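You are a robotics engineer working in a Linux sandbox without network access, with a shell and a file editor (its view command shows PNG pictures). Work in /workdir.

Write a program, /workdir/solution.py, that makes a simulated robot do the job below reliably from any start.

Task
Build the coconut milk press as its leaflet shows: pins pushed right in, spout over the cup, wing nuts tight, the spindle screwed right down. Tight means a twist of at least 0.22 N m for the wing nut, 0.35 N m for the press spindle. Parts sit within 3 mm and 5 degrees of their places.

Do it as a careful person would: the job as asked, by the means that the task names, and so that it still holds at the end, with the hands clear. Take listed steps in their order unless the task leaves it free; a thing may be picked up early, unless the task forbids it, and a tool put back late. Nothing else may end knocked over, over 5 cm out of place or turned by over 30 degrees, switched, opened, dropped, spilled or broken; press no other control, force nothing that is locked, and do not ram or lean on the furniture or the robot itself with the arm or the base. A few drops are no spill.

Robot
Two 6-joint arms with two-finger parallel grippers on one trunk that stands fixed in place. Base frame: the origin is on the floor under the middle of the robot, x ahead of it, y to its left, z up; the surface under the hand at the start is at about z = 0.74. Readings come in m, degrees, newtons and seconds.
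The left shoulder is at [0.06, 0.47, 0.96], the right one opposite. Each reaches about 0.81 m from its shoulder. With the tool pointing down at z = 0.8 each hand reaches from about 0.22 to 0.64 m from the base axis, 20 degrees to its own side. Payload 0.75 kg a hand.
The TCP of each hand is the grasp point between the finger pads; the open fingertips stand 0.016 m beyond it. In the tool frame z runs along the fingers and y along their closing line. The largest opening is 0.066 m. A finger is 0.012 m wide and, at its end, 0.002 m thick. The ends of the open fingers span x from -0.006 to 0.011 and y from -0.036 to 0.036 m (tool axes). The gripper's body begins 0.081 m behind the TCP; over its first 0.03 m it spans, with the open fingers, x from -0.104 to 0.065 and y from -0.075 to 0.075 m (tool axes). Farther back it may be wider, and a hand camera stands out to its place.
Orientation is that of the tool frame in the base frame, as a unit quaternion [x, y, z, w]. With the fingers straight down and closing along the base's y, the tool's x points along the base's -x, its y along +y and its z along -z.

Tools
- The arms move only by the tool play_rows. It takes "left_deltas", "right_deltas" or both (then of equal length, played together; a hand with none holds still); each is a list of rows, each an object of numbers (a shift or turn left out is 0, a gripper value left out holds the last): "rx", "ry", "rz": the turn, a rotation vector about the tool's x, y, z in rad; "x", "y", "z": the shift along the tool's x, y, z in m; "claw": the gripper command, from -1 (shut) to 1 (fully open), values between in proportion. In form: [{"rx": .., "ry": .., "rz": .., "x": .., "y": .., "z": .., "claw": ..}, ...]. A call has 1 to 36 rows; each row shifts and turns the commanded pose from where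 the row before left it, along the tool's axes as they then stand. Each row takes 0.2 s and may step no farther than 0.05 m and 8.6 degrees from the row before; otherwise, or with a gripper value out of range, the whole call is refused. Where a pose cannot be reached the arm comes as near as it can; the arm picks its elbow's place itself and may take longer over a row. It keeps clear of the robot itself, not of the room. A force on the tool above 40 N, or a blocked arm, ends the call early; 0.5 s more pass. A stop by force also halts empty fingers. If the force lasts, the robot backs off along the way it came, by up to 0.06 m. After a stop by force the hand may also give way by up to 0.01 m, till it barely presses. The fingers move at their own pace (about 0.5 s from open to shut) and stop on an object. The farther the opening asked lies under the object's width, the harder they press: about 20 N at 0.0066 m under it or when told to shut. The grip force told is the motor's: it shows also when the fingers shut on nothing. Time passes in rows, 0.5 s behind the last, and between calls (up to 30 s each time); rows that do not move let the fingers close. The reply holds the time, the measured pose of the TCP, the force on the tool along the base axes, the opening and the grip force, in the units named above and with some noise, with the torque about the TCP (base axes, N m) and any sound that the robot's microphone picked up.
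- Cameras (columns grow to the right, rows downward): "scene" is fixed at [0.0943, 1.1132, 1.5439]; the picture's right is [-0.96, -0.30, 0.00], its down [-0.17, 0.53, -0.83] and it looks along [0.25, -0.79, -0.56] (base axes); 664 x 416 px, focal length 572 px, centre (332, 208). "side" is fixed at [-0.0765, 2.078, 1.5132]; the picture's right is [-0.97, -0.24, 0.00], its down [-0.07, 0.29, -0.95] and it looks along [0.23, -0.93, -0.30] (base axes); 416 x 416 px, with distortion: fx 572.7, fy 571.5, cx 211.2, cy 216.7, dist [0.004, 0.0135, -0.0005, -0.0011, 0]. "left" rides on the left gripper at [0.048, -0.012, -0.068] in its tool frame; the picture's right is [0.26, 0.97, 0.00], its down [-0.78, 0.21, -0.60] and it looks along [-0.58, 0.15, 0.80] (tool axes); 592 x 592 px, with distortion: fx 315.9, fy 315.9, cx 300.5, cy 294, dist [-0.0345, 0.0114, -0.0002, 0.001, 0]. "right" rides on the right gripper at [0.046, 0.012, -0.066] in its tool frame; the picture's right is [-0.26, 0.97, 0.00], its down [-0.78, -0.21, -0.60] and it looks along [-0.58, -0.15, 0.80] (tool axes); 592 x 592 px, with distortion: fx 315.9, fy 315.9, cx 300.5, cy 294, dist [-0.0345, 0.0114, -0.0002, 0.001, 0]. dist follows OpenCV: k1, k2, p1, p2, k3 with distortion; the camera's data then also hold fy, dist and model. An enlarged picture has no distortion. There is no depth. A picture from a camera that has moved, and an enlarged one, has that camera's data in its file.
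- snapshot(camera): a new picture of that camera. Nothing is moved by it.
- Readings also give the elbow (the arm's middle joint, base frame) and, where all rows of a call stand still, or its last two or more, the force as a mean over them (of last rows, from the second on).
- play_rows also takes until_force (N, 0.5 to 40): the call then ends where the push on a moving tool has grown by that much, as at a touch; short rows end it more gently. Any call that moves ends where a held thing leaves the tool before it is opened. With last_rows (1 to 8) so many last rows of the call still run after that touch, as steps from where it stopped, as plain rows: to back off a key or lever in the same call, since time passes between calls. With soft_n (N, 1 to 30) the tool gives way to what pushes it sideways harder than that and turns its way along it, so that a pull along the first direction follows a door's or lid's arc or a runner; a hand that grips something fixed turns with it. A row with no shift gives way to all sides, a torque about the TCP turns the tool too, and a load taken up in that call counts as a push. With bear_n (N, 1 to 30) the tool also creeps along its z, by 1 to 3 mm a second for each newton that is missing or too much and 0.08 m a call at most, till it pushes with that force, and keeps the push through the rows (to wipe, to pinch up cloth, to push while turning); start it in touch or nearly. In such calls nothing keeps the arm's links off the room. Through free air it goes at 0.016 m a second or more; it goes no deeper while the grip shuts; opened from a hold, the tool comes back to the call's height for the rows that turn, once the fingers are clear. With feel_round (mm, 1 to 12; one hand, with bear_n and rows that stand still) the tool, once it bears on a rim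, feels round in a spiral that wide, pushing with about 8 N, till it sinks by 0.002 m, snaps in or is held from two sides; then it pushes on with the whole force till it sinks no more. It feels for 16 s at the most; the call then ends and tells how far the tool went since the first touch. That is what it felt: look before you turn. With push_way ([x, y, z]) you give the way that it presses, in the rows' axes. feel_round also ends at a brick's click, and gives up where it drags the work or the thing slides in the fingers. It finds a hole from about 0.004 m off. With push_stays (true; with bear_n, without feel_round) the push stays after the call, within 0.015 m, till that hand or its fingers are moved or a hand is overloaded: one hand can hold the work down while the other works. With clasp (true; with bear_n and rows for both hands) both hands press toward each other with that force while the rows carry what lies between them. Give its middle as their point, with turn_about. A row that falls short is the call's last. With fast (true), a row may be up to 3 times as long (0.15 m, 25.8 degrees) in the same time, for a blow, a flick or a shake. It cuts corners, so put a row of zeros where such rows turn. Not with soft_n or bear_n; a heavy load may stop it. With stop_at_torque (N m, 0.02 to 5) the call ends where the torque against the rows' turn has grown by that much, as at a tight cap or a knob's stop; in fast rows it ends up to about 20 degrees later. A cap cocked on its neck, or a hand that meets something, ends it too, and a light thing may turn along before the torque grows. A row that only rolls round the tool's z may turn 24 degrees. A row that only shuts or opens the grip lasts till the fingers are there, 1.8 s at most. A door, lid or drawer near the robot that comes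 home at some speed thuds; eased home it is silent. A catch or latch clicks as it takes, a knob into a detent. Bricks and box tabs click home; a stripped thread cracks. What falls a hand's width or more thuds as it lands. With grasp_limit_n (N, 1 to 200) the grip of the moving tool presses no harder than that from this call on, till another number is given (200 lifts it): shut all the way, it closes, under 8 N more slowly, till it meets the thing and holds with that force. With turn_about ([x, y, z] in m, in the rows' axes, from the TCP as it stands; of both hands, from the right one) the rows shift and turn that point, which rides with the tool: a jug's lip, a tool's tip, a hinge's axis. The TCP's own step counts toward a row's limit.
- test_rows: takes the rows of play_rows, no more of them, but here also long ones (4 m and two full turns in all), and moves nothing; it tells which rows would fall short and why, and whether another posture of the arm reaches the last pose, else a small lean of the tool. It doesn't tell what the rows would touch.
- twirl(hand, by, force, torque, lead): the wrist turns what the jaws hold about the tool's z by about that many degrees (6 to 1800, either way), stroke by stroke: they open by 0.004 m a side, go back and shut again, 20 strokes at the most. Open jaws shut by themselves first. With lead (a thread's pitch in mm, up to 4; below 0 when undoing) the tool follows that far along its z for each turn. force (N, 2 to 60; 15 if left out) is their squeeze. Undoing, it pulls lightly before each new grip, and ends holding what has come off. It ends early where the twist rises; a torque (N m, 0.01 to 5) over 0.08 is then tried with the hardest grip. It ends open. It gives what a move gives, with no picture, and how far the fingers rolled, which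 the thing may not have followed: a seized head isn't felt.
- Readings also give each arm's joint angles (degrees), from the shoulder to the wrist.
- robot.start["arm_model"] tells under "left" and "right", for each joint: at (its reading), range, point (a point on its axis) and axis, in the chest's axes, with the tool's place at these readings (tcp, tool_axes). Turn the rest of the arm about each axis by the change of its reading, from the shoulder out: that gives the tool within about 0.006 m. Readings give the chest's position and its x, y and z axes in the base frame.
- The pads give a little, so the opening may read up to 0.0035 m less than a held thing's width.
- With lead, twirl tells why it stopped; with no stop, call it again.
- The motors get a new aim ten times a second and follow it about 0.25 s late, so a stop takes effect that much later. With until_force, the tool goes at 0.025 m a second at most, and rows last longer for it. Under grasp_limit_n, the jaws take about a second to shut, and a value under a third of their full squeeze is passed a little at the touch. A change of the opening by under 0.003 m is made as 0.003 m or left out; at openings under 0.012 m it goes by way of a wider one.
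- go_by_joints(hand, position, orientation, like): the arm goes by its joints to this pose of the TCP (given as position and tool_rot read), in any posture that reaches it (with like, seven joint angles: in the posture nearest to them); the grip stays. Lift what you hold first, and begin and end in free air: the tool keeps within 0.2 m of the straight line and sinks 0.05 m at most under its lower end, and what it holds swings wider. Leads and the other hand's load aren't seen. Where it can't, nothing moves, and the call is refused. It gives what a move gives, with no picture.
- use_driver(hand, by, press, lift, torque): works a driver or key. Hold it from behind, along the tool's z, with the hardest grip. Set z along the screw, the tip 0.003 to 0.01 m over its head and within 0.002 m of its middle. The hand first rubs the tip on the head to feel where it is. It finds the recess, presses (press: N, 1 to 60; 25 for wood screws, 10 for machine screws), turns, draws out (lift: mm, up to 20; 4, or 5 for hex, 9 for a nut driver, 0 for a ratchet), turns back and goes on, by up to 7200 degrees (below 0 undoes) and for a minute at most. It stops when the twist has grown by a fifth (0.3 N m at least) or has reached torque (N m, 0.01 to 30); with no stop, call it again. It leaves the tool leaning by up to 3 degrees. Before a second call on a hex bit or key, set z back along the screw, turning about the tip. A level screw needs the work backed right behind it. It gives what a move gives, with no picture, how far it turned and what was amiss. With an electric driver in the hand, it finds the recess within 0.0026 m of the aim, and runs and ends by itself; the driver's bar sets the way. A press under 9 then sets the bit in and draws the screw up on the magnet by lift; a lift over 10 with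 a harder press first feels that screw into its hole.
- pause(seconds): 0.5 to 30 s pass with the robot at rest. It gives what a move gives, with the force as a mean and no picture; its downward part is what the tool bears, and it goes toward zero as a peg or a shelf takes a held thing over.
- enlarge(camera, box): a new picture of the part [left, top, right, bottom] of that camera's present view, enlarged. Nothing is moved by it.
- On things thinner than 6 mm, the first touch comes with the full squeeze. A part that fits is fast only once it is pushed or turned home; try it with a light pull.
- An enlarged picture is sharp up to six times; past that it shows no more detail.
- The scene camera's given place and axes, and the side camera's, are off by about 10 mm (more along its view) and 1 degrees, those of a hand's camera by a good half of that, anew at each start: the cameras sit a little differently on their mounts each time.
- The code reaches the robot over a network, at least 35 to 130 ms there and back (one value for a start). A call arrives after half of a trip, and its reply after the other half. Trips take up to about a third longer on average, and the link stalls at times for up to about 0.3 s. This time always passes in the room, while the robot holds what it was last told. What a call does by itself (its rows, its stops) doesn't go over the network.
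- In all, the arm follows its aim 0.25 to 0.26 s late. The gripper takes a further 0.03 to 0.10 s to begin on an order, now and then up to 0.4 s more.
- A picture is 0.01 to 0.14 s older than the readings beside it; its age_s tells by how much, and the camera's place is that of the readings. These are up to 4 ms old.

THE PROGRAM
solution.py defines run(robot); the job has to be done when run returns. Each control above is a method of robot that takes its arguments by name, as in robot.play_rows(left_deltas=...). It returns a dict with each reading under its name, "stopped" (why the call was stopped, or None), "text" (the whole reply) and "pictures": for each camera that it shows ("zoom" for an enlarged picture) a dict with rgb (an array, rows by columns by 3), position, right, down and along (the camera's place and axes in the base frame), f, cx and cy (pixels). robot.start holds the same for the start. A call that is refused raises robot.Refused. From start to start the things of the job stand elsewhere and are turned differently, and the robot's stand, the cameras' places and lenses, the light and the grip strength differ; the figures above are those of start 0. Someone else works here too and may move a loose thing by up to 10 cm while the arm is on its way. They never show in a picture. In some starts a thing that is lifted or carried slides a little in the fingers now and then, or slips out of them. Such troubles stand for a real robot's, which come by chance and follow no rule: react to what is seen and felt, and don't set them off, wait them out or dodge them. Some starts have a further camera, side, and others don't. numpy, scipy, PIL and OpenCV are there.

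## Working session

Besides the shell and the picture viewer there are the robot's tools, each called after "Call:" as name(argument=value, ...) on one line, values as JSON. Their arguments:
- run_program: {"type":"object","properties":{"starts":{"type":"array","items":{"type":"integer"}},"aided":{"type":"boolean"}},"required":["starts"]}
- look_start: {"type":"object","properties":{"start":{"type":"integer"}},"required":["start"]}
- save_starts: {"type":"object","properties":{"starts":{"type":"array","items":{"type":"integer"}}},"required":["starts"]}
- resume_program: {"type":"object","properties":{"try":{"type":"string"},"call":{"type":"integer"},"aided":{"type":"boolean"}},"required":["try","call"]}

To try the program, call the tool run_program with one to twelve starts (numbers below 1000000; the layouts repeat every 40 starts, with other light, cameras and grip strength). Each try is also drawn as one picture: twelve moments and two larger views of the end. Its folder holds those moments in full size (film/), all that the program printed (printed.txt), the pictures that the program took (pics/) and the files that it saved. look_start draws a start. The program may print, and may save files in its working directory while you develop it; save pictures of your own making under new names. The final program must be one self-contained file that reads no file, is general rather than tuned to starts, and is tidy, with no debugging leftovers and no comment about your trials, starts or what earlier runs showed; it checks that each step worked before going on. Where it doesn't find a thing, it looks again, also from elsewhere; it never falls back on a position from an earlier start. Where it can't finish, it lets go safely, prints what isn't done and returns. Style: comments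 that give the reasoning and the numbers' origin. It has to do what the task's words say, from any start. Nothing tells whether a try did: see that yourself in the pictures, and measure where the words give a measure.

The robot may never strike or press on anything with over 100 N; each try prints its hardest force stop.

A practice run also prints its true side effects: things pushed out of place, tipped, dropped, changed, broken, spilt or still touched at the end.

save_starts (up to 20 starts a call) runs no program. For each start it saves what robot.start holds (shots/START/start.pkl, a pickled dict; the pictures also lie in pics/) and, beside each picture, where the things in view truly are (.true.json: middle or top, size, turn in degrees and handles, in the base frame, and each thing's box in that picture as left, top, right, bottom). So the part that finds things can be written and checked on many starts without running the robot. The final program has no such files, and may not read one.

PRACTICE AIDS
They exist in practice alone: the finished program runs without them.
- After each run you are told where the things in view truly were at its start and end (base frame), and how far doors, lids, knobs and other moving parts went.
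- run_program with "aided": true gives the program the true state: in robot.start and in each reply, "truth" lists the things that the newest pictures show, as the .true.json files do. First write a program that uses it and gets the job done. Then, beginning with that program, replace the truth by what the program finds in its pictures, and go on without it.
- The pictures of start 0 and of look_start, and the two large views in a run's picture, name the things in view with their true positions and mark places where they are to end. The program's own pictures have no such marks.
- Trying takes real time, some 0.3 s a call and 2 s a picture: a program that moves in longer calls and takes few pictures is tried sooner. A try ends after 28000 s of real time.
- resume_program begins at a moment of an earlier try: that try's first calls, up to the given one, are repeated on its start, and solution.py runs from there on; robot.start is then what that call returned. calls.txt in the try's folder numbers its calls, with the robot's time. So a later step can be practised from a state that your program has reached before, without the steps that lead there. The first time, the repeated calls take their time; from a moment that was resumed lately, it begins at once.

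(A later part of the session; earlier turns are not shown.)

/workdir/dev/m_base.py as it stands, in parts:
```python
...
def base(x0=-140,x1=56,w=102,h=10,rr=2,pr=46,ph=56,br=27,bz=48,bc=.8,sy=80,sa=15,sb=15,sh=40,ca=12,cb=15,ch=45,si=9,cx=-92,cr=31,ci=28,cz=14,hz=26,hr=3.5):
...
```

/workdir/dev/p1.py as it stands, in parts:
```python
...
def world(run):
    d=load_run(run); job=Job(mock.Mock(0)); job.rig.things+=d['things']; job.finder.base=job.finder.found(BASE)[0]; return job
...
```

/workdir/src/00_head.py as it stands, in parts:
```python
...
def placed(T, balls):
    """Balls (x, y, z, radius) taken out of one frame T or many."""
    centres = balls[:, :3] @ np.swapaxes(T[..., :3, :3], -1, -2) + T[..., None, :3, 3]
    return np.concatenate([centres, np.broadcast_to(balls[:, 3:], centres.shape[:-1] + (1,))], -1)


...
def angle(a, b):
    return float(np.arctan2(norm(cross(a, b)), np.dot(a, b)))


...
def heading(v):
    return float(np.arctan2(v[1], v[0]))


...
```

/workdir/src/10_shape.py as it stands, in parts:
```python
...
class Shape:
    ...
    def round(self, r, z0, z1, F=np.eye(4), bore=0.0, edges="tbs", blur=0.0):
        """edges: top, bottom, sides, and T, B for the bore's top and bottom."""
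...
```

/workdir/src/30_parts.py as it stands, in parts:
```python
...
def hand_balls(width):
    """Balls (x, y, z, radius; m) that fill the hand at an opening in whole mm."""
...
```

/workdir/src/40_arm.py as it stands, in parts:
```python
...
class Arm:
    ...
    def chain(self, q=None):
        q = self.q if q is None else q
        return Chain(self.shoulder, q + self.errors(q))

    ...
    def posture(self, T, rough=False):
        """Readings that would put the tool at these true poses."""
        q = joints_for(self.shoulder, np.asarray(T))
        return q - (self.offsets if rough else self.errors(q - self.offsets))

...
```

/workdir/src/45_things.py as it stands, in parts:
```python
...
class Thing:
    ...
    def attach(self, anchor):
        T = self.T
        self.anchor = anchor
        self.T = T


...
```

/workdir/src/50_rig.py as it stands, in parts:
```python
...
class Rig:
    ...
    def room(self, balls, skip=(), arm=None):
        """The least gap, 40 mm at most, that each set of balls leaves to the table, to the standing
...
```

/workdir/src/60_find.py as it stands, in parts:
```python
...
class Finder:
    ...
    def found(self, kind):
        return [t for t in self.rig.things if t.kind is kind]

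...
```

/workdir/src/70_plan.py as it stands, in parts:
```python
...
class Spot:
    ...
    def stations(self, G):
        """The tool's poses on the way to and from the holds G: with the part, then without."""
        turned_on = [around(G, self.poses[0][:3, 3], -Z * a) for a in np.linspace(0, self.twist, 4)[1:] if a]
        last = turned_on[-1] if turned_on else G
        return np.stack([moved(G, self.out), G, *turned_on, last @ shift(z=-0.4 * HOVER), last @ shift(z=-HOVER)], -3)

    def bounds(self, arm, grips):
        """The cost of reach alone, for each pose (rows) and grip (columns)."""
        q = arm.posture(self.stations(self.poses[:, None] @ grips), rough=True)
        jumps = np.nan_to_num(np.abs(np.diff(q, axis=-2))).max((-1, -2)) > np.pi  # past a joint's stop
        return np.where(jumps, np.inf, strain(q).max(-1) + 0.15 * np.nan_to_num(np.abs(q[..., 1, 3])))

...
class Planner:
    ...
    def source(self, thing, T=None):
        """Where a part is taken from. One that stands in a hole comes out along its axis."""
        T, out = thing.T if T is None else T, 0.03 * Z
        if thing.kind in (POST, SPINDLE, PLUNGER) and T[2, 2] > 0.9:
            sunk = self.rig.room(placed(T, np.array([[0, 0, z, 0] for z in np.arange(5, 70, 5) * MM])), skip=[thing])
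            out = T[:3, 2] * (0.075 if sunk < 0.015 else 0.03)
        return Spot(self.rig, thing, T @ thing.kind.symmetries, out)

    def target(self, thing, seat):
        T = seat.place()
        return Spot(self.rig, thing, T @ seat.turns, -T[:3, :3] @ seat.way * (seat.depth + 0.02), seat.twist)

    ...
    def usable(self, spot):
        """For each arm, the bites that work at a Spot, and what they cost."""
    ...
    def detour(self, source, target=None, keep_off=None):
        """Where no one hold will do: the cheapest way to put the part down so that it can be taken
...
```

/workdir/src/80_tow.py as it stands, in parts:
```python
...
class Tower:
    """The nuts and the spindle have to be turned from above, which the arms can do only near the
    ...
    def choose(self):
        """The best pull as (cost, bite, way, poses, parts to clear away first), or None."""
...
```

```bash
cd /workdir; cat src/70_plan.py src/75_hands.py
```

```text
# ---------------------------------------------------------------- choosing holds

HOVER = 0.045  # the open hand waits this far behind a hold, where its camera sees the part


class Seat:
    """A place in the press. place() gives the part's pose there, and any of so many turns about
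    its z will do. It goes in along 'way', with its point 'tip' first (part's frame, mm), for the
    last 'depth' mm. The guides are the things that it has to meet; it stays with the first.
    A part with a thread is turned by 'twist' before it is let go."""

    def __init__(self, name, kind, place, guides, depth, turns=None, tip=(0, 0, 0), way=-Z, radius=0.05, twist=0.0):
        self.name, self.kind, self.place, self.guides = name, kind, place, guides
        self.depth, self.tip, self.way, self.radius, self.twist = depth * MM, np.array(tip) * MM, way, radius, twist
        self.turns = kind.symmetries if turns is None else np.array([turn(Z, 2 * np.pi * k / turns) for k in range(turns)])


class Spot:
    """Poses of a part (n, 4, 4) at which a hand is to take or leave it, with the way that the part
    comes out from there. Tells what each bite costs there, for either arm."""

    def __init__(self, rig, thing, poses, out=0.03 * Z, twist=0.0):
        self.rig, self.thing, self.poses, self.out, self.twist = rig, thing, poses, out, twist
        self.checked = {}

    def stations(self, G):
        """The tool's poses on the way to and from the holds G: with the part, then without."""
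        turned_on = [around(G, self.poses[0][:3, 3], -Z * a) for a in np.linspace(0, self.twist, 4)[1:] if a]
        last = turned_on[-1] if turned_on else G
        return np.stack([moved(G, self.out), G, *turned_on, last @ shift(z=-0.4 * HOVER), last @ shift(z=-HOVER)], -3)

    def bounds(self, arm, grips):
        """The cost of reach alone, for each pose (rows) and grip (columns)."""
        q = arm.posture(self.stations(self.poses[:, None] @ grips), rough=True)
        jumps = np.nan_to_num(np.abs(np.diff(q, axis=-2))).max((-1, -2)) > np.pi  # past a joint's stop
        return np.where(jumps, np.inf, strain(q).max(-1) + 0.15 * np.nan_to_num(np.abs(q[..., 1, 3])))

    def best(self, arm, grip, opening, bounds):
        """The least whole cost of a grip, and the pose that it belongs to."""
        order = [i for i in np.argsort(bounds)[:8] if np.isfinite(bounds[i])]
        if not order:
            return np.inf, None
        T = self.stations(self.poses[order] @ grip)
        balls = np.concatenate([arm.chain(arm.posture(T, rough=True)).balls(), placed(T, hand_balls(opening))], -2)
        balls[..., 3] += 8 * MM * (balls[..., 3] > 14 * MM)  # the hand's body needs more room than its fingers
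        room = self.rig.room(balls, skip=[self.thing]).min(1)
        cost = np.where(room > 0.5 * MM, bounds[order] + np.clip(1 - room / (8 * MM), 0, 1) ** 2, np.inf)
        return cost.min(), self.poses[order[cost.argmin()]]


class Plan:
    """Take a part, which lies at the pose 'start', with this arm and bite, and leave it at 'end'."""

    def __init__(self, cost, arm=None, bite=None, start=None, end=None):
        self.cost, self.arm, self.bite, self.start, self.end = cost, arm, bite, start, end


class Planner:
    def __init__(self, rig):
        self.rig = rig

    def source(self, thing, T=None):
        """Where a part is taken from. One that stands in a hole comes out along its axis."""
        T, out = thing.T if T is None else T, 0.03 * Z
        if thing.kind in (POST, SPINDLE, PLUNGER) and T[2, 2] > 0.9:
            sunk = self.rig.room(placed(T, np.array([[0, 0, z, 0] for z in np.arange(5, 70, 5) * MM])), skip=[thing])
            out = T[:3, 2] * (0.075 if sunk < 0.015 else 0.03)
        return Spot(self.rig, thing, T @ thing.kind.symmetries, out)

    def target(self, thing, seat):
        T = seat.place()
        return Spot(self.rig, thing, T @ seat.turns, -T[:3, :3] @ seat.way * (seat.depth + 0.02), seat.twist)

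    def move(self, source, target, arms=None, bites=None, limit=np.inf):
        """The cheapest way to take a part from one Spot to another in one hold."""
        bites = bites or source.thing.kind.bites
        grips, penalties = np.array([b.G for b in bites]), np.array([b.penalty for b in bites])
        plan = Plan(limit)
        for arm in arms or self.rig.arms:
            here, there = source.bounds(arm, grips), target.bounds(arm, grips)
            least = here.min(0) + there.min(0) + penalties
            for i in np.argsort(least):
                if least[i] >= plan.cost:
                    break
                first, start = source.best(arm, grips[i], bites[i].opening, here[:, i])
                if first + there[:, i].min() + penalties[i] < plan.cost:
                    second, end = target.best(arm, grips[i], bites[i].opening, there[:, i])
                    if first + second + penalties[i] < plan.cost:
                        plan = Plan(first + second + penalties[i], arm, bites[i], start, end)
        return plan

    def usable(self, spot):
        """For each arm, the bites that work at a Spot, and what they cost."""
        bites = spot.thing.kind.bites
        usable = {}
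        for arm in self.rig.arms:
            bounds = spot.bounds(arm, np.array([b.G for b in bites]))
            costs = [spot.best(arm, b.G, b.opening, bounds[:, i])[0] + b.penalty for i, b in enumerate(bites)]
            usable[arm] = [(costs[i], bites[i]) for i in np.argsort(costs)[:40] if np.isfinite(costs[i])]
        return usable

    def free_places(self, thing, keep_off=None):
        """Poses in which a part can be put down: flat on one top, and well clear of the rest.
        The table is sure to be there only between the boards' outer edges."""
        rig, kind = self.rig, thing.kind
        corners = np.vstack([carry(t.T, t.shape.corners) for t in rig.things if t.kind in TOPS])
        heights = np.array([carry(rest, kind.weight)[2] for rest in kind.rests])
        rests = kind.rests[:1] if kind.stands and kind is not POST else [r for r, h in zip(kind.rests, heights) if h < 1.1 * heights.min()]
        rim = (kind.shape.size + 0.01) * np.array([level(a) for a in np.arange(12) * np.pi / 6] + [0 * X])
        places = []
        for x, y in itertools.product(*(np.arange(a, b, 0.03) for a, b in zip(corners.min(0)[:2], corners.max(0)[:2]))):
            tops = rig.top([x, y, 0] + rim)
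            ball = np.array([[x, y, tops[0] + kind.shape.size + 0.02, kind.shape.size + 0.015]])
            low = np.column_stack([[x, y, tops[0] + 0.004] + rim * 1.3, np.zeros(len(rim))])
            if np.ptp(tops) == 0 and rig.room(np.vstack([ball, low]), skip=[thing]) > 0.003 and not (keep_off and keep_off(np.array([x, y, 0]))):
                places.append(np.array([x, y, tops[0]]))
        random = np.random.default_rng(0)
        return [lying(kind, rests[random.integers(len(rests))], random.uniform(0, 2 * np.pi), places[random.integers(len(places))])
                for _ in range(400 if places else 0)]

    def detour(self, source, target=None, keep_off=None):
        """Where no one hold will do: the cheapest way to put the part down so that it can be taken
        anew to the target. With no target, any easy place nearby will do."""
        thing = source.thing
        ends = [self.usable(spot) for spot in (source, target) if spot]
        rated = []
        for T in self.free_places(thing, keep_off):
            spot = self.source(thing, T)
            costs = [min([np.min(spot.bounds(arm, np.array([b.G for _, b in usable])).min(0) + [c for c, _ in usable])
                          for arm, usable in end.items() if usable], default=np.inf) for end in ends]
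            rated.append((sum(costs) + norm(T[:3, 3] - thing.T[:3, 3]) + norm(T[:3, 3] - (target or source).poses[0][:3, 3]), spot))
        best = Plan(np.inf)
        for least, spot in sorted(rated, key=lambda r: r[0])[:25]:
            if least < best.cost + 0.5:
                plan = self.move(source, spot, bites=[b for usable in ends[0].values() for _, b in usable])
                if plan.arm and target:
                    plan.cost += self.move(spot, target, bites=[b for usable in ends[1].values() for _, b in usable]).cost
                best = min(best, plan, key=lambda p: p.cost)
        return best


# ---------------------------------------------------------------- taking, fitting and leaving parts

class Hands:
    def __init__(self, rig, eyes, finder):
        self.rig, self.eyes, self.finder = rig, eyes, finder

    def reach(self, arm, T, back):
        """Bring the tool to the pose T by way of a point so far behind it."""
        self.rig.travel(arm, arm.posture(moved(T, back)))
        arm.line(T)

    def close_on(self, plan, thing):
        """Put the fingers round a part, after a last look at it, and shut them."""
        arm, bite, kind = plan.arm, plan.bite, thing.kind
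        thing.T = plan.start
        if arm.width < WIDEST - 3 * MM:
            arm.grip(WIDEST)
        self.rig.travel(arm, arm.posture(thing.T @ bite.G @ shift(z=-HOVER)))
        view = self.eyes.look(arm, thing.middle, thing.shape.size + 0.02)
        if thing.anchor is None and kind is not BASE:
            fit = self.finder.pin_down(view, kind, thing.T, self.eyes.blinds(thing), 4, tries=80)
        else:
            fit = locate(view, thing.shape, [Fit(thing.T, spread(3, 1.5))], self.eyes.blinds(thing), tries=80)
        self.eyes.drawn.append((view, thing.shape, inv(view.C) @ fit.T))
        off = change(thing.T, fit.T, bite.centre)
        print('   v%d hover %.2f' % (view.n, fit.merit), off / np.repeat([MM, DEG], 3))
        if fit.merit < LIKELY - 0.05:
            raise Trouble(f"the {thing.name} isn't where it was seen")
        thing.T = fit.T
        if norm(off[:3]) > 0.012 or norm(off[3:]) > 15 * DEG:
            raise Trouble(f"the {thing.name} lies otherwise than it seemed")
        G = thing.T @ bite.G
        if bite.opening * MM < WIDEST - 3 * MM:
            arm.grip(bite.opening * MM)
        arm.line(G @ shift(z=-0.022))
        print('   settle', arm.settle(G @ shift(z=-0.022), within=1.2 * MM, slack=G[:3, 2], tries=4) / MM)
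        arm.line(G, step=0.008)
        print('   settle', arm.settle(G, within=1.2 * MM, tries=2) / MM, change(arm.T, G) / np.repeat([MM, DEG], 3))
        if norm(change(arm.T, G)[:3]) > 5 * MM:
            raise Trouble(f"the fingers don't get round the {thing.name}")
        arm.grip(0, grasp_limit_n=kind.squeeze)
        print('   width %.1f of %.1f' % (arm.width / MM, bite.width), change(arm.T, G) / np.repeat([MM, DEG], 3))
        if not -5 < arm.width / MM - bite.width < 3.5:
            raise Trouble(f"the fingers shut to {arm.width / MM:.0f} mm on the {thing.name}")

    def take(self, plan, thing, out):
        """Pick a part up, and see how it sits in the hand."""
        arm = plan.arm
        self.close_on(plan, thing)
        # The fingers have drawn the part to their middle.
        centre = carry(inv(arm.T) @ thing.T, plan.bite.centre)
        thing.anchor, thing.local, thing.seat = arm, shift(y=-centre[1]) @ inv(arm.T) @ thing.T, None
        arm.held, arm.bite = thing, plan.bite
        arm.line(moved(arm.T, out), step=0.01)
        self.check_hold(arm)

    def grip_doubt(self, arm, size=1.0):
        """A held part shifts along the pads, and above all swings about the closing line."""
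        pivot = lever(arm.held.middle - carry(arm.held.T, arm.bite.centre))
        return pivot @ turned(spread(np.array([1.5, 0.7, 1.5]) * size, np.array([2, 4, 2]) * size), arm.T) @ pivot.T

    def check_hold(self, arm):
        thing = arm.held
        for size in (1, 3):
            before = thing.local
            gauge = Gauge(self.eyes, arm, thing.middle, {thing: self.grip_doubt(arm, size)})
            gauge.take(self.eyes.look(arm, thing.middle, thing.shape.size + 0.005))
            if gauge.scores[thing] > LIKELY:
                return
            thing.local = before
        gauge = Gauge(self.eyes, arm, thing.middle, {thing: self.grip_doubt(arm, 2)})
        gauge.take(self.eyes.watch([self.rig.other(arm)], thing.middle, thing.shape.size + 0.015, 0.3, 30, [thing]))
        if gauge.scores[thing] < LIKELY:
            raise Trouble(f"the {thing.name} doesn't show in the hand")

    def leave(self, arm, anchor=None):
        """Let go of a part where it is, and draw the hand back."""
        thing = arm.held
        arm.relax()
        thing.attach(anchor)
        arm.held = None
        arm.grip(arm.bite.opening * MM)
        arm.line(arm.T @ shift(z=-HOVER), step=0.012)

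    def put_down(self, arm, T):
        """Set the held part down at the pose T. The last 3 mm make sure that it stands."""
        tool = T @ inv(arm.held.local)
        self.reach(arm, moved(tool, 0.008 * Z), 0.022 * Z)
        arm.settle(moved(tool, 0.008 * Z), within=1.5 * MM, tries=3)
        arm.line(moved(tool, -0.003 * Z), step=0.003)
        self.leave(arm)

    def doubts(self, seat):
        """How far the base and a seat's guides may be from where they are thought to be."""
        doubts = {self.finder.base: spread(2.5, 0.5)}
        for guide in sorted(seat.guides, key=lambda t: t.middle[2]):
            doubts.setdefault(guide, spread(0.7, 0.6))
        return doubts

    def line_up(self, arm, seat, variant, gap):
        """Hold the part so far before its seat's mouth, and measure the two against each other."""
        thing = arm.held
        way = seat.place()[:3, :3] @ seat.way
        point = carry(thing.T, seat.tip) + 0.5 * gap * way
        gauge = Gauge(self.eyes, arm, point, {**self.doubts(seat), thing: self.grip_doubt(arm)})
        gauge.take(self.eyes.look(arm, (point + thing.middle) / 2, max(seat.radius, 0.7 * thing.shape.size)))
        doubt = gauge.narrow(thing, seat.guides[0], way, seat.radius, 0.35 * MM, [self.rig.other(arm)])
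        print('   lined up, doubt %.2f' % (doubt / MM), change(thing.T, moved(seat.place() @ variant, -way * (seat.depth + gap)), seat.tip) / np.repeat([MM, DEG], 3))
        if doubt > 1.2 * MM:
            raise Trouble(f"the {thing.name} and its place don't show together")

    def insert(self, arm, seat, variant):
        """Push the held part into its seat. Gives how far it stays short."""
        thing, goal = arm.held, seat.place() @ variant
        way, tip = goal[:3, :3] @ seat.way, carry(thing.local, seat.tip)
        across = frame(way, goal[:3, 1])[:3, :2].T

        def tool(short, radius=0.0, a=0.0):
            return moved(goal, radius * level(a)[:2] @ across - short * way) @ inv(thing.local)

        def miss():
            m = change(thing.T, goal, seat.tip)
            print('      miss along %.1f' % (m[:3] @ way / MM), across @ m[:3] / MM, m[3:] / DEG, arm.force)
            return m[:3] @ way

        arm.line(tool(seat.depth + 2.5 * MM), about=tip)
        print('   settle', arm.settle(tool(seat.depth + 2.5 * MM), tip, slack=way) / MM)
        miss()
        probe = max(seat.depth - 7 * MM, -3 * MM)
        arm.line(tool(probe), step=2 * MM)
        for radius in (1.5 * MM, 3 * MM, 4.5 * MM):
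            if miss() < max(seat.depth - 3 * MM, 1.5 * MM):
                break
            # It stands on the rim: the soft arm presses it there while it circles for the hole.
            arm.trace([tool(probe, radius, a) for a in np.arange(12) * np.pi / 4] + [tool(probe)])
        else:
            if (short := miss()) > max(seat.depth - 3 * MM, 1.5 * MM):
                return short
        arm.line(tool(-3 * MM), step=4 * MM)
        for push in (4 * MM, 7 * MM):
            if miss() < 1.2 * MM:
                break
            arm.trace([tool(-push, 1.5 * MM, a) for a in np.arange(8) * np.pi / 3] + [tool(-push)])
        return miss()

    def fit(self, arm, seat, end):
        """Bring the held part to its seat, where it is to have about the pose 'end', and put it in."""
        thing, gap = arm.held, 0.008
        variant = min(seat.turns, key=lambda S: norm(change(seat.place() @ S, end)[3:]))
        for attempt in range(3):
            goal = seat.place() @ variant
            back = -goal[:3, :3] @ seat.way
            before = moved(goal, back * (seat.depth + gap)) @ inv(thing.local)
            if attempt:
                arm.line(before, step=0.005)
            else:
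                self.reach(arm, before, 0.012 * back)
            self.line_up(arm, seat, variant, gap)
            if self.insert(arm, seat, variant) < 2 * MM:
                return
        raise Trouble(f"the {thing.name} doesn't go into its place")

    def inspect(self, thing, seat):
        """How far a part is from its seat: the shift (m) and the turn (rad)."""
        gauge = Gauge(self.eyes, None, thing.middle, {**self.doubts(seat), thing: spread(1.5, 1.5)})
        doubt = gauge.narrow(thing, seat.guides[0], 0 * Z, max(seat.radius, thing.shape.size + 0.01), 0.6 * MM, self.rig.arms)
        off = min((change(seat.place() @ S, thing.T, thing.shape.middle) for S in seat.turns), key=lambda m: norm(m[3:]))
        if len(seat.turns) > 2:  # it may be turned any way about its own axis
            off[3:] = cross(seat.place()[:3, 2], thing.T[:3, 2])
        print('   inspect', thing.name, 'score %.2f doubt %.2f' % (gauge.scores[thing], doubt / MM), off / np.repeat([MM, DEG], 3))
        if gauge.scores[thing] < LIKELY:
            return np.inf, np.inf
        return norm(off[:3]), norm(off[3:])
```

```bash
cd /workdir; cat src/80_tow.py src/90_job.py; cat dev/tap.py dev/load.py dev/mock.py dev/p1.py dev/sv.py; cat solution.py
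```

```text
# ---------------------------------------------------------------- bringing the base within reach

GYRATION = 0.11    # how the base's friction is spread about its middle: measured by pulling at a socket
EASY_REACH = 0.52  # level distance from a shoulder up to which the hand turns freely over the press


class Tower:
    """The nuts and the spindle have to be turned from above, which the arms can do only near the
    robot. So the empty base is first slid nearer, between the boards."""

    def __init__(self, rig, hands, planner):
        self.rig, self.hands, self.planner = rig, hands, planner
        self.base = hands.finder.base
        corners = rectangle(-130, 66, -102, 102) * MM
        self.rim = np.array([[*(a + (b - a) * t), 0.004] for a, b in zip(corners, np.roll(corners, -1, 0)) for t in np.arange(16) / 16])

    def awkwardness(self, T):
        screws = carry(T, np.array([[0, y, 0] for y in (-POST_Y, 0, POST_Y)]) * MM)
        far = np.min([norm((screws - arm.shoulder)[:, :2], axis=1) for arm in self.rig.arms], 0)
        return ((np.maximum(far - EASY_REACH, 0) / 0.025) ** 2).sum() + (heading(T[:3, 0]) / (40 * DEG)) ** 4

    def course(self, handle, way):
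        """The base's poses while one of its points is drawn along a straight way."""
        poses = [self.base.T]
        n = int(norm(way) / 0.015) + 1
        for _ in range(n):
            at = carry(poses[-1], handle)
            arm = (at - carry(poses[-1], -0.025 * X)) * [1, 1, 0]
            poses.append(nudged(poses[-1], np.r_[way, cross(arm, way) / (GYRATION ** 2 + arm @ arm)] / n, at))
        return np.array(poses)

    def in_the_way(self, poses):
        """The things that the base would come near."""
        points = placed(poses[1:], np.column_stack([self.rim, np.zeros(len(self.rim))]))[..., :3].reshape(-1, 3)
        now = carry(self.base.T, self.rim)
        near = []
        for thing in self.rig.standing([self.base]):
            if norm(thing.middle - self.base.middle) < thing.shape.size + 0.35:
                before, after = (thing.shape.gap(carry(inv(thing.T), np.vstack([p, p + 0.008 * Z]))).min() for p in (now, points))
                if after < min(0.008, before - 0.001):
                    near.append(thing)
        return near

    def choose(self):
        """The best pull as (cost, bite, way, poses, parts to clear away first), or None."""
        rig, base = self.rig, self.base
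        boards = [carry(t.T, t.shape.corners)[:, 0].min() for t in rig.things if t.kind in (FRAME_BOARD, BASKET_BOARD)]
        # The table reaches at least as far as the boards do, and the pins need room in front.
        nearest = max(min(boards, default=0.37) + 0.05, 0.375)
        spot = Spot(rig, base, base.T[None], 0 * Z)
        handles = {}
        for arm, usable in self.planner.usable(spot).items():
            for cost, bite in usable:
                handles.setdefault(tuple(bite.centre), (cost, arm, bite))
        options = []
        for (cost, arm, bite), dx, dy in itertools.product(handles.values(), np.arange(-0.21, 0.01, 0.015), np.arange(-0.105, 0.11, 0.015)):
            poses = self.course(bite.centre, way := np.array([dx, dy, 0]))
            if poses[-1][0, 3] > nearest:
                options.append((self.awkwardness(poses[-1]) + 0.3 * cost + 3 * norm(way), arm, bite, poses))
        best = (self.awkwardness(base.T) - 0.4, None, None, None, [])
        for cost, arm, bite, poses in sorted(options, key=lambda o: o[0])[:600]:
            if cost >= best[0]:
                break
            near = self.in_the_way(poses)
            if all(t.kind in PARTS for t in near) and cost + len(near) < best[0] and np.isfinite(strain(arm.posture(poses @ bite.G))).all():
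                best = (cost + len(near), arm, bite, poses, near)
        return best[1:]

    def pull(self, arm, bite, poses):
        hands, base = self.hands, self.base
        hands.close_on(Plan(0, arm, bite, base.T), base)
        grip = inv(base.T) @ arm.T
        tools = poses @ grip
        arm.line(tools[-1], step=0.008)
        # The soft arm trails by some 20 mm under the friction; the command has to lead by as much.
        lead = np.zeros(3)
        for _ in range(3):
            behind = (tools[-1] - arm.T)[:3, 3] * [1, 1, 0]
            print('   behind', behind / MM, arm.force)
            if norm(behind) < 5 * MM or norm(lead + behind) > 0.045:
                break
            arm.trace([moved(tools[-1], lead + behind * t) for t in (0.25, 0.5, 0.75, 1)])
            lead += behind
        arm.relax()
        base.T = moved(poses[-1], (arm.T - tools[-1])[:3, 3] * [1, 1, 0])
        arm.grip(bite.opening * MM)
        arm.line(arm.T @ shift(z=-HOVER), step=0.012)


# ---------------------------------------------------------------- the job

class Job:
    def __init__(self, robot):
        self.rig = Rig(robot)
        self.eyes = Eyes(self.rig)
        self.finder = Finder(self.rig, self.eyes)
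        self.planner = Planner(self.rig)
        self.hands = Hands(self.rig, self.eyes, self.finder)

    def part(self, name):
        """The part that sits in the seat of this name."""
        return next((t for t in self.rig.things if t.seat == name), None)

    def seat(self, name):
        """The leaflet's places, each told from the parts that are there before it."""
        base, side = self.finder.base, 1 if name.startswith("left") else -1
        post = self.part(name.split()[0] + " post")

        def on(thing, x, y, z, turned_by=np.eye(4)):
            return lambda: thing.T @ shift(x * MM, y * MM, z * MM) @ turned_by

        if name == "cup":
            return Seat(name, CUP, on(base, CUP_X, 0, PLATE), [base], 4)
        if name.endswith("post"):
            return Seat(name, POST, on(base, 0, side * POST_Y, PLATE), [base], 35.4)
        if name.endswith("pin"):
            return Seat(name, PIN, on(base, -16.1, side * POST_Y, PIN_Z, ALONG_X), [base], 31.2, 24, (0, 0, 31.2), Z, 0.04)
        if name == "pan":
            return Seat(name, PAN, on(base, 0, 0, RECESS_Z), [base], 8.7, radius=0.09)
        if name == "basket":
            return Seat(name, BASKET, on(self.part("pan"), 0, 0, PAN_FLOOR), [self.part("pan")], 6.5, radius=0.07)
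        if name == "plunger":
            return Seat(name, PLUNGER, on(self.part("basket"), 0, 0, 0), [self.part("basket")], 65, radius=0.06)
        if name == "crosshead":
            posts = [self.part("left post"), self.part("right post")]

            def across():
                left, right = (carry(p.T, (SHOULDER_Z + 20) * MM * Z) for p in posts)
                return frame(base.T[:3, 2], left - right, (left + right) / 2) @ shift(z=-20 * MM)

            return Seat(name, CROSSHEAD, across, posts, 28, radius=0.105)
        if name.endswith("nut"):
            return Seat(name, NUT, on(post, 0, 0, 163), [post, self.part("crosshead")], 3, 24, radius=0.035, twist=60 * DEG)
        return Seat(name, SPINDLE, on(self.part("crosshead"), 0, 0, 22), [self.part("crosshead")], 4, 24, twist=60 * DEG)

    def shift_part(self, plan, thing, source):
        self.hands.take(plan, thing, source.out)
        self.hands.put_down(plan.arm, plan.end)
        self.rig.things.remove(thing)
        fit = self.finder.close_up(thing.kind, thing.T)
        print('   put down %.2f' % fit.merit, change(thing.T, fit.T) / np.repeat([MM, DEG], 3))
        thing.T = fit.T
        self.rig.things.append(thing)

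    def tow(self):
        tower = Tower(self.rig, self.hands, self.planner)
        for _ in range(5):
            arm, bite, poses, near = tower.choose()
            print('tow', tower.awkwardness(self.finder.base.T), arm and (arm.name, bite.centre, poses[-1][:2, 3], tower.awkwardness(poses[-1]), [t.name for t in near]))
            if not arm:
                return
            if near:
                source = self.planner.source(near[0])
                plan = self.planner.detour(source, keep_off=lambda p: norm(poses[:, :2, 3] - p[:2], axis=1).min() < 0.18 + near[0].shape.size)
                self.shift_part(plan, near[0], source)
                continue
            tower.pull(arm, bite, poses)
            self.eyes.spell += 1
            self.finder.calibrate(arm, 10)
            self.finder.calibrate(self.rig.other(arm))

    def bring(self, seat):
        """Take a loose part of the right kind to a seat and put it in."""
        planner = self.planner
        for _ in range(3):
            t0 = time.time()
            loose = [t for t in self.finder.found(seat.kind) if not t.seat]
            plan, thing = min(((planner.move(planner.source(t), planner.target(t, seat)), t) for t in loose), key=lambda o: o[0].cost)
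            source = planner.source(thing)
            print(seat.name, 'plan %.2f' % plan.cost, plan.arm and (plan.arm.name, plan.bite.centre / MM, round(angle(plan.start[:3, :3] @ plan.bite.G[:3, 2], -Z) / DEG), round(angle(plan.end[:3, :3] @ plan.bite.G[:3, 2], -Z) / DEG)), '%.1fs' % (time.time() - t0))
            if plan.cost > 3:
                detour = planner.detour(source, planner.target(thing, seat))
                print('   detour %.2f' % detour.cost, detour.arm and (detour.arm.name, detour.end[:3, 3], detour.end[2, :3]), '%.1fs' % (time.time() - t0))
                if detour.cost + 1.5 < plan.cost:
                    self.shift_part(detour, thing, source)
                    continue
            if not plan.arm:
                raise Trouble(f"no hold takes the {thing.name} to its place")
            self.hands.take(plan, thing, source.out)
            self.hands.fit(plan.arm, seat, plan.end)
            return plan.arm, thing
        raise Trouble("x")

    def step(self, name):
        seat = self.seat(name)
        arm, thing = self.bring(seat)
        self.hands.leave(arm, seat.guides[0])
        self.hands.inspect(thing, seat)
        thing.seat = name
# development helpers: loads the sources, draws overlays, saves views
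import load, pickle, os
load.sources(globals())
def overlay(view,items,scale=1):
    im=np.ascontiguousarray(view.rgb[...,::-1]).copy()
    if scale!=1: im=cv2.resize(im,None,fx=scale,fy=scale,interpolation=cv2.INTER_CUBIC)
    cols=[(0,255,0),(255,0,255),(255,255,0),(0,255,255),(255,0,0),(0,128,255)]
    for k,(shape,T) in enumerate(items):
        for u,v in (Trace(view,shape,T,(),1500).uv+.5)*scale-.5: cv2.circle(im,(int(u*8+4),int(v*8+4)),5,cols[k%6],-1,cv2.LINE_AA,3)
    return im
def pack(v): return dict(png=cv2.imencode('.png',v.rgb)[1],f=v.f,cx=v.centre[0]+.5,cy=v.centre[1]+.5,C=v.C,blinds=[(('F',[w for w in range(67) if fingers_shape(w) is s][0]) if s not in (BODY,LINK) else ('B' if s is BODY else 'L',0),T,m) for s,T,m in v.blinds])
def unpack(d):
    v=View(dict(d,rgb=cv2.imdecode(d['png'],1)),d['C']); v.blinds=[(fingers_shape(k[1]) if k[0]=='F' else BODY if k[0]=='B' else LINK,T,m) for k,T,m in d['blinds']]; return v
NAMES={'base':'press base','cup':'white milk cup','pan':'drip pan','basket':'press basket','plunger':'press plunger','post':'press post','pin':'locking pin','crosshead':'press crosshead','wing nut':'wing nut','spindle':'press spindle','frame board':'press frame board','basket board':'press basket board','leaflet':'press leaflet'}
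class Tap:
    """wraps rig/eyes: counts calls, keeps truth and views"""
    def __init__(s,rig,eyes):
        s.rig,s.eyes,s.truth,s.views,s.calls,s.t0=rig,eyes,{},[],0,time.time(); s.last={}
        s.note(rig.robot.start); call,look=rig.call,eyes.look
        def tcall(m,**a):
            s.calls+=1; r=call(m,**a); s.note(r); s.last=r; return r
        def tlook(*a,**k):
            v=look(*a,**k); v.n=len(s.views); s.views.append(pack(v)); return v
        rig.call,eyes.look=tcall,tlook
    def note(s,r):
        by={}
        for t in r.get('truth',[]) or []: by.setdefault(t['name'],[]).append(t)
        for n,ts in by.items():
            old=[o for o in s.truth.get(n,[]) if all(norm(np.subtract(o['centre'],t['centre']))>.01 for t in ts)]
            s.truth[n]=(ts+old)[:2 if n in('press post','locking pin','wing nut') else 1]
    def errors(s):
        out=[]
        for t in s.rig.things:
            if NAMES.get(t.name) in s.truth:
                d=min((t.middle-x['centre'] for x in s.truth[NAMES[t.name]]),key=norm)*1e3
                out.append('%s %s%s'%(t.name,np.round(d).astype(int).tolist(),' WRONG' if norm(d)>15 else ''))
        return '; '.join(out)
KINDS={k.name:k for k in (BASE,*FIXTURES,*PARTS)}
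def save(job,tap,name):
    rig=job.rig; th=[t for t in rig.things if t.name in KINDS]
    ref=lambda a: None if a is None else ('arm',rig.arms.index(a)) if isinstance(a,Arm) else ('thing',th.index(a))
    d=dict(calls=tap.calls,things=[(t.name,t.local,ref(t.anchor),t.seat) for t in th],
      arms=[{k:v for k,v in vars(a).items() if k not in('rig','held','bite')}|dict(held=th.index(a.held) if a.held else None,bite=vars(a.bite) if getattr(a,'bite',None) else None) for a in rig.arms],
      sightings=[(rig.arms.index(s[0]),*s[1:]) for s in job.eyes.sightings],spell=job.eyes.spell,doubt=job.eyes.doubt,extra=getattr(job,'extra',None))
    pickle.dump(d,open(f'ck_{name}.pkl','wb')); print('== checkpoint',name,'call',tap.calls,'t',int(time.time()-tap.t0))
def restore(robot,path):
    d=pickle.load(open(path,'rb')); start=robot.start
    fake=dict(pictures={h:a['lens'] for h,a in zip(HANDS,d['arms'])})
    for h in HANDS: fake|={h+'_joint angles':[0,20,0,70,0,80,0],h+'_position':np.zeros(3),h+'_contact_force':np.zeros(3),h+'_moment':np.zeros(3),h+'_grip_width':0}
    robot.start=fake; job=Job(robot); robot.start=start; rig=job.rig
    th=[Thing(KINDS[n],T) for n,T,_,_ in d['things']]
    for t,(_,_,r,seat) in zip(th,d['things']): t.anchor=None if r is None else rig.arms[r[1]] if r[0]=='arm' else th[r[1]]; t.seat=seat
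    rig.things+=th; job.finder.base=job.finder.found(BASE)[0]
    for a,v in zip(rig.arms,d['arms']):
        vars(a).update(v); a.held=None if v['held'] is None else th[v['held']]; a.bite=Bite(**v['bite']) if v['bite'] else None
    job.eyes.sightings=[(rig.arms[s[0]],*s[1:]) for s in d['sightings']]; job.eyes.spell=d['spell']; job.eyes.doubt=d['doubt']; job.extra=d.get('extra')
    return job,d['calls']
def dump_drawn(job):
    os.makedirs('ov',exist_ok=True); by={}
    for v,s,T in job.eyes.drawn: by.setdefault(id(v),(v,[]))[1].append((s,v.C@T))
    for v,items in by.values(): cv2.imwrite('ov/%03d.jpg'%v.n,overlay(v,items))
    job.eyes.drawn.clear()
def harness(robot,body,ck=None,limit=2500,tail=25):
    import traceback,sys
    load.watchdog(limit); out=sys.stdout; sys.stdout=open('log.txt','w',buffering=1)
    job,calls=restore(robot,ck) if ck else (Job(robot),0)
    tap=Tap(job.rig,job.eyes); tap.calls=calls
    try: body(job,tap)
    except Exception: traceback.print_exc(file=sys.stdout,limit=-4)
    try: dump_drawn(job); pickle.dump(tap.views,open('views.pkl','wb')); save(job,tap,'end')
    except Exception: traceback.print_exc(file=sys.stdout,limit=-4)
    sys.stdout=out; print(''.join(open('log.txt').readlines()[-tail:]))
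# loads the solution's sources into the caller's globals (development only)
import os; os.environ['OMP_NUM_THREADS']=os.environ['OPENBLAS_NUM_THREADS']='1'
import glob, sys
def sources(g,upto='99'):
    for f in sorted(glob.glob('/workdir/src/*.py')):
        if os.path.basename(f)[:2]<=upto: exec(compile(open(f).read(),f,'exec'),g)
    g['np'].set_printoptions(precision=2,suppress=True,linewidth=200)
def watchdog(sec):
    import threading, faulthandler
    def bark():
        print('WATCHDOG after',sec,'s'); faulthandler.dump_traceback(file=sys.stdout); sys.stdout.flush(); os._exit(3)
    t=threading.Timer(sec,bark); t.daemon=True; t.start()
# minimal stand-in robot: ideal arms, checks row limits
import load; load.sources(globals(),'40')
import sys; sys.path.append('/workdir'); from tr import start
class Mock:
    class Refused(Exception): pass
    def __init__(s,n):
        s.start=start(n); s.sh={h:np.array([.06,.47*(1 if h=='left' else -1),.96]) for h in HANDS}; s.sg={h:np.array([k,1,1,k,1,k]) for h,k in zip(HANDS,(-1,1))}
        s.q={h:np.array(s.start[h+'_joint angles'])[[0,1,3,4,5,6]]*DEG*s.sg[h] for h in HANDS}; s.w={h:.066 for h in HANDS}; s.t=0; s.calls=0
    def reply(s):
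        r=dict(stopped=None,text='',time_s=s.t); s.calls+=1
        for h in HANDS:
            r[h+'_joint angles']=np.insert(s.q[h]*s.sg[h]/DEG,2,0); r[h+'_position']=Chain(s.sh[h],s.q[h]).T[:3,3]; r[h+'_contact_force']=r[h+'_moment']=np.zeros(3); r[h+'_grip_width']=s.w[h]
        return r
    def goto(s,h,T):
        o=joints_for(s.sh[h],T); q=o; assert np.isfinite(q).all(); s.q[h]=q
    def play_rows(s,**k):
        for h in HANDS:
            rows=k.get(h+'_deltas',[]); assert len(rows)<=36
            for r in rows:
                v=np.array([r.get(x,0) for x in('x','y','z','rx','ry','rz')]); assert norm(v[:3])<=.05 and norm(v[3:])<=(8.6 if v[:5].any() else 24)*DEG
                s.goto(h,Chain(s.sh[h],s.q[h]).T@pose(rot(v[3:]),v[:3])); s.t+=.2
                if 'claw' in r: s.w[h]=.033*(r['claw']+1)
        s.t+=.6; return s.reply()
    def go_by_joints(s,hand,position,orientation,like=None):
        o=np.array(orientation); s.goto(hand,pose(rot(unit(o[:3])*2*np.arctan2(norm(o[:3]),o[3])),position)); return s.reply()
    def enlarge(s,camera,box):
        assert 0<=box[0]<box[2]<=592 and 0<=box[1]<box[3]<=592,box
        r=s.reply(); r['pictures']={'zoom':s.start['pictures'][camera]}; return r
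    def pause(s,seconds): s.t+=seconds; return s.reply()
if __name__=='__main__':
    import runpy, os; os.chdir('/tmp'); m=Mock(0); runpy.run_path('/workdir/solution.py')['run'](m); print(m.t,m.calls)
# offline check of the planner on a surveyed start
from f2 import *
import mock
def world(run):
    d=load_run(run); job=Job(mock.Mock(0)); job.rig.things+=d['things']; job.finder.base=job.finder.found(BASE)[0]; return job
def dry(job):
    tower=Tower(job.rig,job.hands,job.planner); planner=job.planner; base=job.finder.base
    for _ in range(5):
        t0=time.time(); arm,bite,poses,near=tower.choose()
        print('tow %.1f'%tower.awkwardness(base.T),base.T[:2,3],arm and (arm.name,bite.centre,poses[-1][:2,3],round(heading(poses[-1][:3,0])/DEG),round(tower.awkwardness(poses[-1]),1),[t.name for t in near]),'%.1fs'%(time.time()-t0))
        if not arm: break
        if near:
            plan=planner.detour(planner.source(near[0]),keep_off=lambda p: norm(poses[:,:2,3]-p[:2],axis=1).min()<.18+near[0].shape.size); near[0].T=plan.end; print('  clear',plan.cost,plan.end[:3,3],'%.1fs'%(time.time()-t0)); continue
        base.T=poses[-1]
    for name in ('cup','left post','right post','left pin','right pin','pan','basket','plunger','crosshead','left nut','right nut','spindle'):
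        seat=job.seat(name); t0=time.time()
        for _ in range(2):
            loose=[t for t in job.finder.found(seat.kind) if not t.seat]
            plan,thing=min(((planner.move(planner.source(t),planner.target(t,seat)),t) for t in loose),key=lambda o:o[0].cost)
            print(name,'%.2f'%plan.cost,plan.arm and (plan.arm.name,plan.bite.centre/MM,round(angle(plan.start[:3,:3]@plan.bite.G[:3,2],-Z)/DEG),round(angle(plan.end[:3,:3]@plan.bite.G[:3,2],-Z)/DEG)),'%.1fs'%(time.time()-t0))
            if plan.cost<=3: break
            d=planner.detour(planner.source(thing),planner.target(thing,seat)); print('   detour %.2f'%d.cost,d.arm and (d.arm.name,d.end[:3,3],d.end[2,:3]),'%.1fs'%(time.time()-t0))
            if d.cost+1.5>=plan.cost: break
            thing.T=d.end
        thing.T=seat.place(); thing.attach(seat.guides[0]); thing.seat=name
if __name__=='__main__':
    for r in sys.argv[1:]: dry(world(r))
from tap import *
import sys; sys.path.append('/workdir'); from mont import mont
def survey(run):
    d=pickle.load(open(f'/workdir/runs/{run}/survey.pkl','rb')); d['views']=[unpack(v) for v in d['views']]; return d
if __name__=='__main__':
    d=survey(sys.argv[1]); mont([v.rgb[...,::-1] for v in d['views']],'/workdir/v/'+sys.argv[2],5,size=330); print(d['views'][0].rgb.shape)
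import sys; sys.path.append('/workdir/dev')
from tap import *
def run(robot):
    load.watchdog(900); t0=time.time(); out=sys.stdout; sys.stdout=open('log.txt','w')
    rig=Rig(robot); eyes=Eyes(rig); F=Finder(rig,eyes); tap=Tap(rig,eyes)
    try: F.survey()
    finally: pickle.dump(dict(views=tap.views,truth=tap.truth,base=F.base.T,things=[(t.name,t.T) for t in rig.things]),open('survey.pkl','wb'))
    arm=rig.arms[0]; rig.park(arm); p=arm.T[:3,3]
    for s in (.5,.5,1,3): rig.call('pause',seconds=s); print((arm.T[:3,3]-p)*1e3)
    sys.stdout.flush(); sys.stdout=out
    print('missing',[k.name for k in F.missing(FIXTURES+PARTS)],len(tap.views),'views',int(time.time()-t0),'s', tap.errors())
```

View /workdir/start0/pics/000_scene.png

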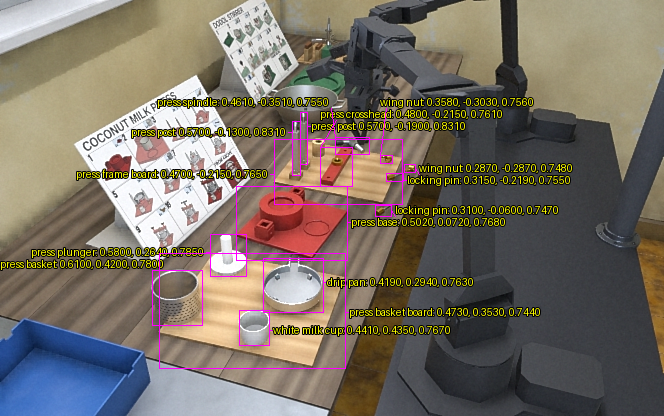

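```bash
cd /workdir/dev; cat f2.py; cat > p2.py <<'E'
from p1 import *
job=world('015_start3'); base=job.finder.base; planner=job.planner
tower=Tower(job.rig,job.hands,job.planner)
for _ in range(5):
    arm,bite,poses,near=tower.choose()
    if not arm: break
    if near:
        plan=planner.detour(planner.source(near[0]),keep_off=lambda p: norm(poses[:,:2,3]-p[:2],axis=1).min()<.18+near[0].shape.size); near[0].T=plan.end; continue
    base.T=poses[-1]
print(base.T[:3,3],heading(base.T[:3,0])/DEG)
for t in job.rig.things: print(t.name,t.middle)
for name in ('cup','left post','right post'):
    seat=job.seat(name); t=[t for t in job.finder.found(seat.kind) if not t.seat][0]; t.T=seat.place(); t.attach(base); t.seat=name
print(len(PIN.bites), sorted({round(angle(b.G[:3,2],Z)/DEG) for b in PIN.bites}))
for name in ('left pin','right pin'):
    seat=job.seat(name); pin=job.finder.found(PIN)[0]
    sp=planner.target(pin,seat); u=planner.usable(sp)
    for a in u: print(name,a.name,[(round(c,2),round(angle(b.G[:3,2],Z)/DEG)) for c,b in u[a][:12]], np.isfinite(sp.bounds(a,np.array([b.G for b in PIN.bites]))).sum())
for pin in job.finder.found(PIN):
    u=planner.usable(planner.source(pin))
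    for a in u: print('src',pin.middle,a.name,[(round(c,2),round(angle(b.G[:3,2],Z)/DEG)) for c,b in u[a][:12]])
E
python3 p2.py
```

```text
from sv import *
KINDS={k.name:k for k in (BASE,*FIXTURES,*PARTS)}
def load_run(run):
    d=survey(run); d['things']=[Thing(KINDS[n],T) for n,T in d['things'] if n in KINDS]; return d
if __name__=='__main__':
    ims=[]
    for run,idx in (('015_start3',(-1,-2,15)),('015_start5',(-1,-6,-2))):
        d=load_run(run)
        for i in idx:
            v=d['views'][i]; ims.append(overlay(v,[(t.shape,t.T) for t in d['things'] if t.kind in PARTS]))
    mont(ims,'/workdir/v/k4.png',3,size=560)
[0.38 0.03 0.74] 9.866154440752046
robot's platform [-0.16  0.    0.42]
base [0.34 0.02 0.77]
leaflet [0.82 0.01 0.87]
frame board [ 0.46 -0.25  0.77]
basket board [0.44 0.34 0.74]
pan [0.35 0.49 0.76]
crosshead [ 0.47 -0.25  0.76]
post [ 0.55 -0.22  0.83]
basket [0.32 0.29 0.78]
plunger [0.46 0.33 0.78]
cup [0.51 0.21 0.77]
pin [ 0.39 -0.19  0.76]
pin [ 0.35 -0.27  0.76]
wing nut [ 0.35 -0.38  0.76]
wing nut [ 0.43 -0.36  0.76]
post [ 0.55 -0.16  0.83]
spindle [ 0.61 -0.39  0.75]
72 [0, 10, 20, 30, 40, 50, 60, 70, 80, 90, 100, 110, 120, 130, 140, 150, 160, 170, 180]
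left pin left [] 550
left pin right [] 198
right pin left [(np.float64(0.9), 50), (np.float64(0.9), 50)] 222
right pin right [(np.float64(0.28), 50), (np.float64(0.28), 50), (np.float64(0.47), 80), (np.float64(0.47), 80), (np.float64(0.73), 70), (np.float64(0.73), 70), (np.float64(1.06), 80), (np.float64(1.06), 80)] 486
src [ 0.39 -0.19  0.76] left []
src [ 0.39 -0.19  0.76] right [(np.float64(0.21), 90), (np.float64(0.21), 90), (np.float64(0.32), 100), (np.float64(0.32), 100), (np.float64(0.32), 100), (np.float64(0.32), 100), (np.float64(0.33), 80), (np.float64(0.33), 80), (np.float64(0.47), 110), (np.float64(0.47), 110), (np.float64(0.48), 110), (np.float64(0.48), 110)]
src [ 0.35 -0.27  0.76] left []
src [ 0.35 -0.27  0.76] right [(np.float64(0.03), 90), (np.float64(0.03), 90), (np.float64(0.08), 80), (np.float64(0.08), 80), (np.float64(0.15), 70), (np.float64(0.15), 70), (np.float64(0.21), 60), (np.float64(0.21), 60), (np.float64(0.28), 100), (np.float64(0.28), 100), (np.float64(0.29), 90), (np.float64(0.29), 90)]
```

```bash
cd /workdir/dev; cat >> p2.py <<'E'
print('----')
seat=job.seat('left pin'); sp=planner.target(pin,seat); arm=job.rig.arms[0]; rig=job.rig
for b in PIN.bites[::2]:
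    bd=sp.bounds(arm,b.G[None])[:,0]; order=[i for i in np.argsort(bd) if np.isfinite(bd[i])]
    out=[]
    for i in order[:24:3]:
        T=sp.stations(sp.poses[[i]]@b.G)
        balls = np.concatenate([arm.chain(arm.posture(T, rough=True)).balls(), placed(T, hand_balls(b.opening))], -2)
        balls[..., 3] += 8 * MM * (balls[..., 3] > 14 * MM)
        worst=min((rig.room(balls,skip=[o for o in rig.things if o is not t]).min(),t.name) for t in rig.things if t is not pin)
        out.append('%d:%.1f %.0f %s'%(angle(T[0,1,:3,2],-Z)/DEG,bd[i],worst[0]/MM,worst[1][:5]))
    print(round(angle(b.G[:3,2],Z)/DEG),out)
E
python3 p2.py | sed -n '/----/,$p'
```

```text
----
180 []
170 []
160 []
150 ['75:1.6 -26 base']
140 ['71:0.2 -18 base', '62:0.9 -22 post']
130 ['40:0.1 -48 post', '78:0.2 -51 plung', '42:2.0 -28 post']
120 ['30:0.1 -45 post', '64:0.2 -17 baske', '90:0.5 -58 base']
110 ['20:0.0 -37 post', '48:0.2 -10 baske', '90:0.4 -58 base']
100 ['17:0.0 -24 post', '45:0.2 -9 baske', '90:0.4 -58 base']
90 ['0:0.0 -21 post', '60:0.3 -31 robot', '29:0.4 -12 post']
80 ['10:0.0 -21 post', '17:0.4 -19 post', '90:0.6 -58 base']
70 ['24:0.1 -18 post', '24:0.4 -18 post']
60 ['41:0.1 -41 robot', '33:0.2 -33 robot', '64:0.8 -71 robot']
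50 ['48:0.1 -63 robot', '42:0.2 -58 robot', '57:0.4 -72 robot', '90:0.6 -105 robot']
40 ['56:0.1 -84 robot', '51:0.2 -84 robot', '62:0.3 -90 robot', '90:0.5 -122 robot']
30 ['64:0.2 -89 robot', '61:0.2 -89 robot', '69:0.3 -89 robot', '90:0.4 -122 robot']
20 ['70:0.2 -88 robot', '70:0.2 -85 robot', '80:0.3 -89 robot', '90:0.4 -122 robot', '99:1.2 -149 robot']
10 ['80:0.3 -90 robot', '82:0.3 -98 robot', '81:0.4 -93 robot', '90:0.5 -122 robot', '87:0.9 -113 robot', '97:1.1 -145 robot']
0 ['90:0.6 -120 robot', '90:0.7 -119 robot', '90:0.7 -123 robot', '90:0.7 -121 robot', '90:0.7 -125 robot', '90:0.8 -125 robot', '90:0.8 -124 robot', '90:0.8 -119 robot']
10 ['80:0.2 -85 robot', '85:0.3 -101 robot', '82:0.5 -93 robot', '92:0.7 -134 robot', '80:1.1 -86 robot']
20 ['70:0.2 -60 robot', '76:0.3 -75 robot', '76:0.3 -72 robot', '95:0.8 -142 robot']
30 ['64:0.2 -45 robot', '69:0.3 -57 robot', '82:0.3 -93 robot', '75:0.9 -68 robot']
40 ['56:0.1 -25 robot', '51:0.3 -30 robot', '71:0.3 -64 robot']
50 ['48:0.1 -11 robot', '42:0.2 -16 robot', '67:0.4 -50 robot']
60 ['41:0.1 -9 base', '33:0.2 -8 robot', '52:1.0 -21 cup']
70 ['24:0.1 -6 post', '24:0.4 -6 post']
80 ['10:0.0 -31 post', '17:0.3 -8 post', '90:0.5 -58 base']
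90 ['0:0.0 -39 post', '60:0.3 -23 baske', '90:0.5 -58 base']
100 ['17:0.0 -24 post', '31:0.2 -24 post', '75:0.3 -45 baske']
110 ['20:0.0 -30 post', '35:0.1 -24 post', '75:0.3 -39 baske']
120 ['30:0.1 -44 post', '52:0.2 -16 post', '90:0.6 -58 base']
130 ['42:0.1 -28 post', '57:0.2 -25 post', '90:0.9 -58 base']
140 ['56:0.1 -29 post', '71:0.3 -21 base']
150 ['69:0.8 -21 post']
160 []
170 []
```

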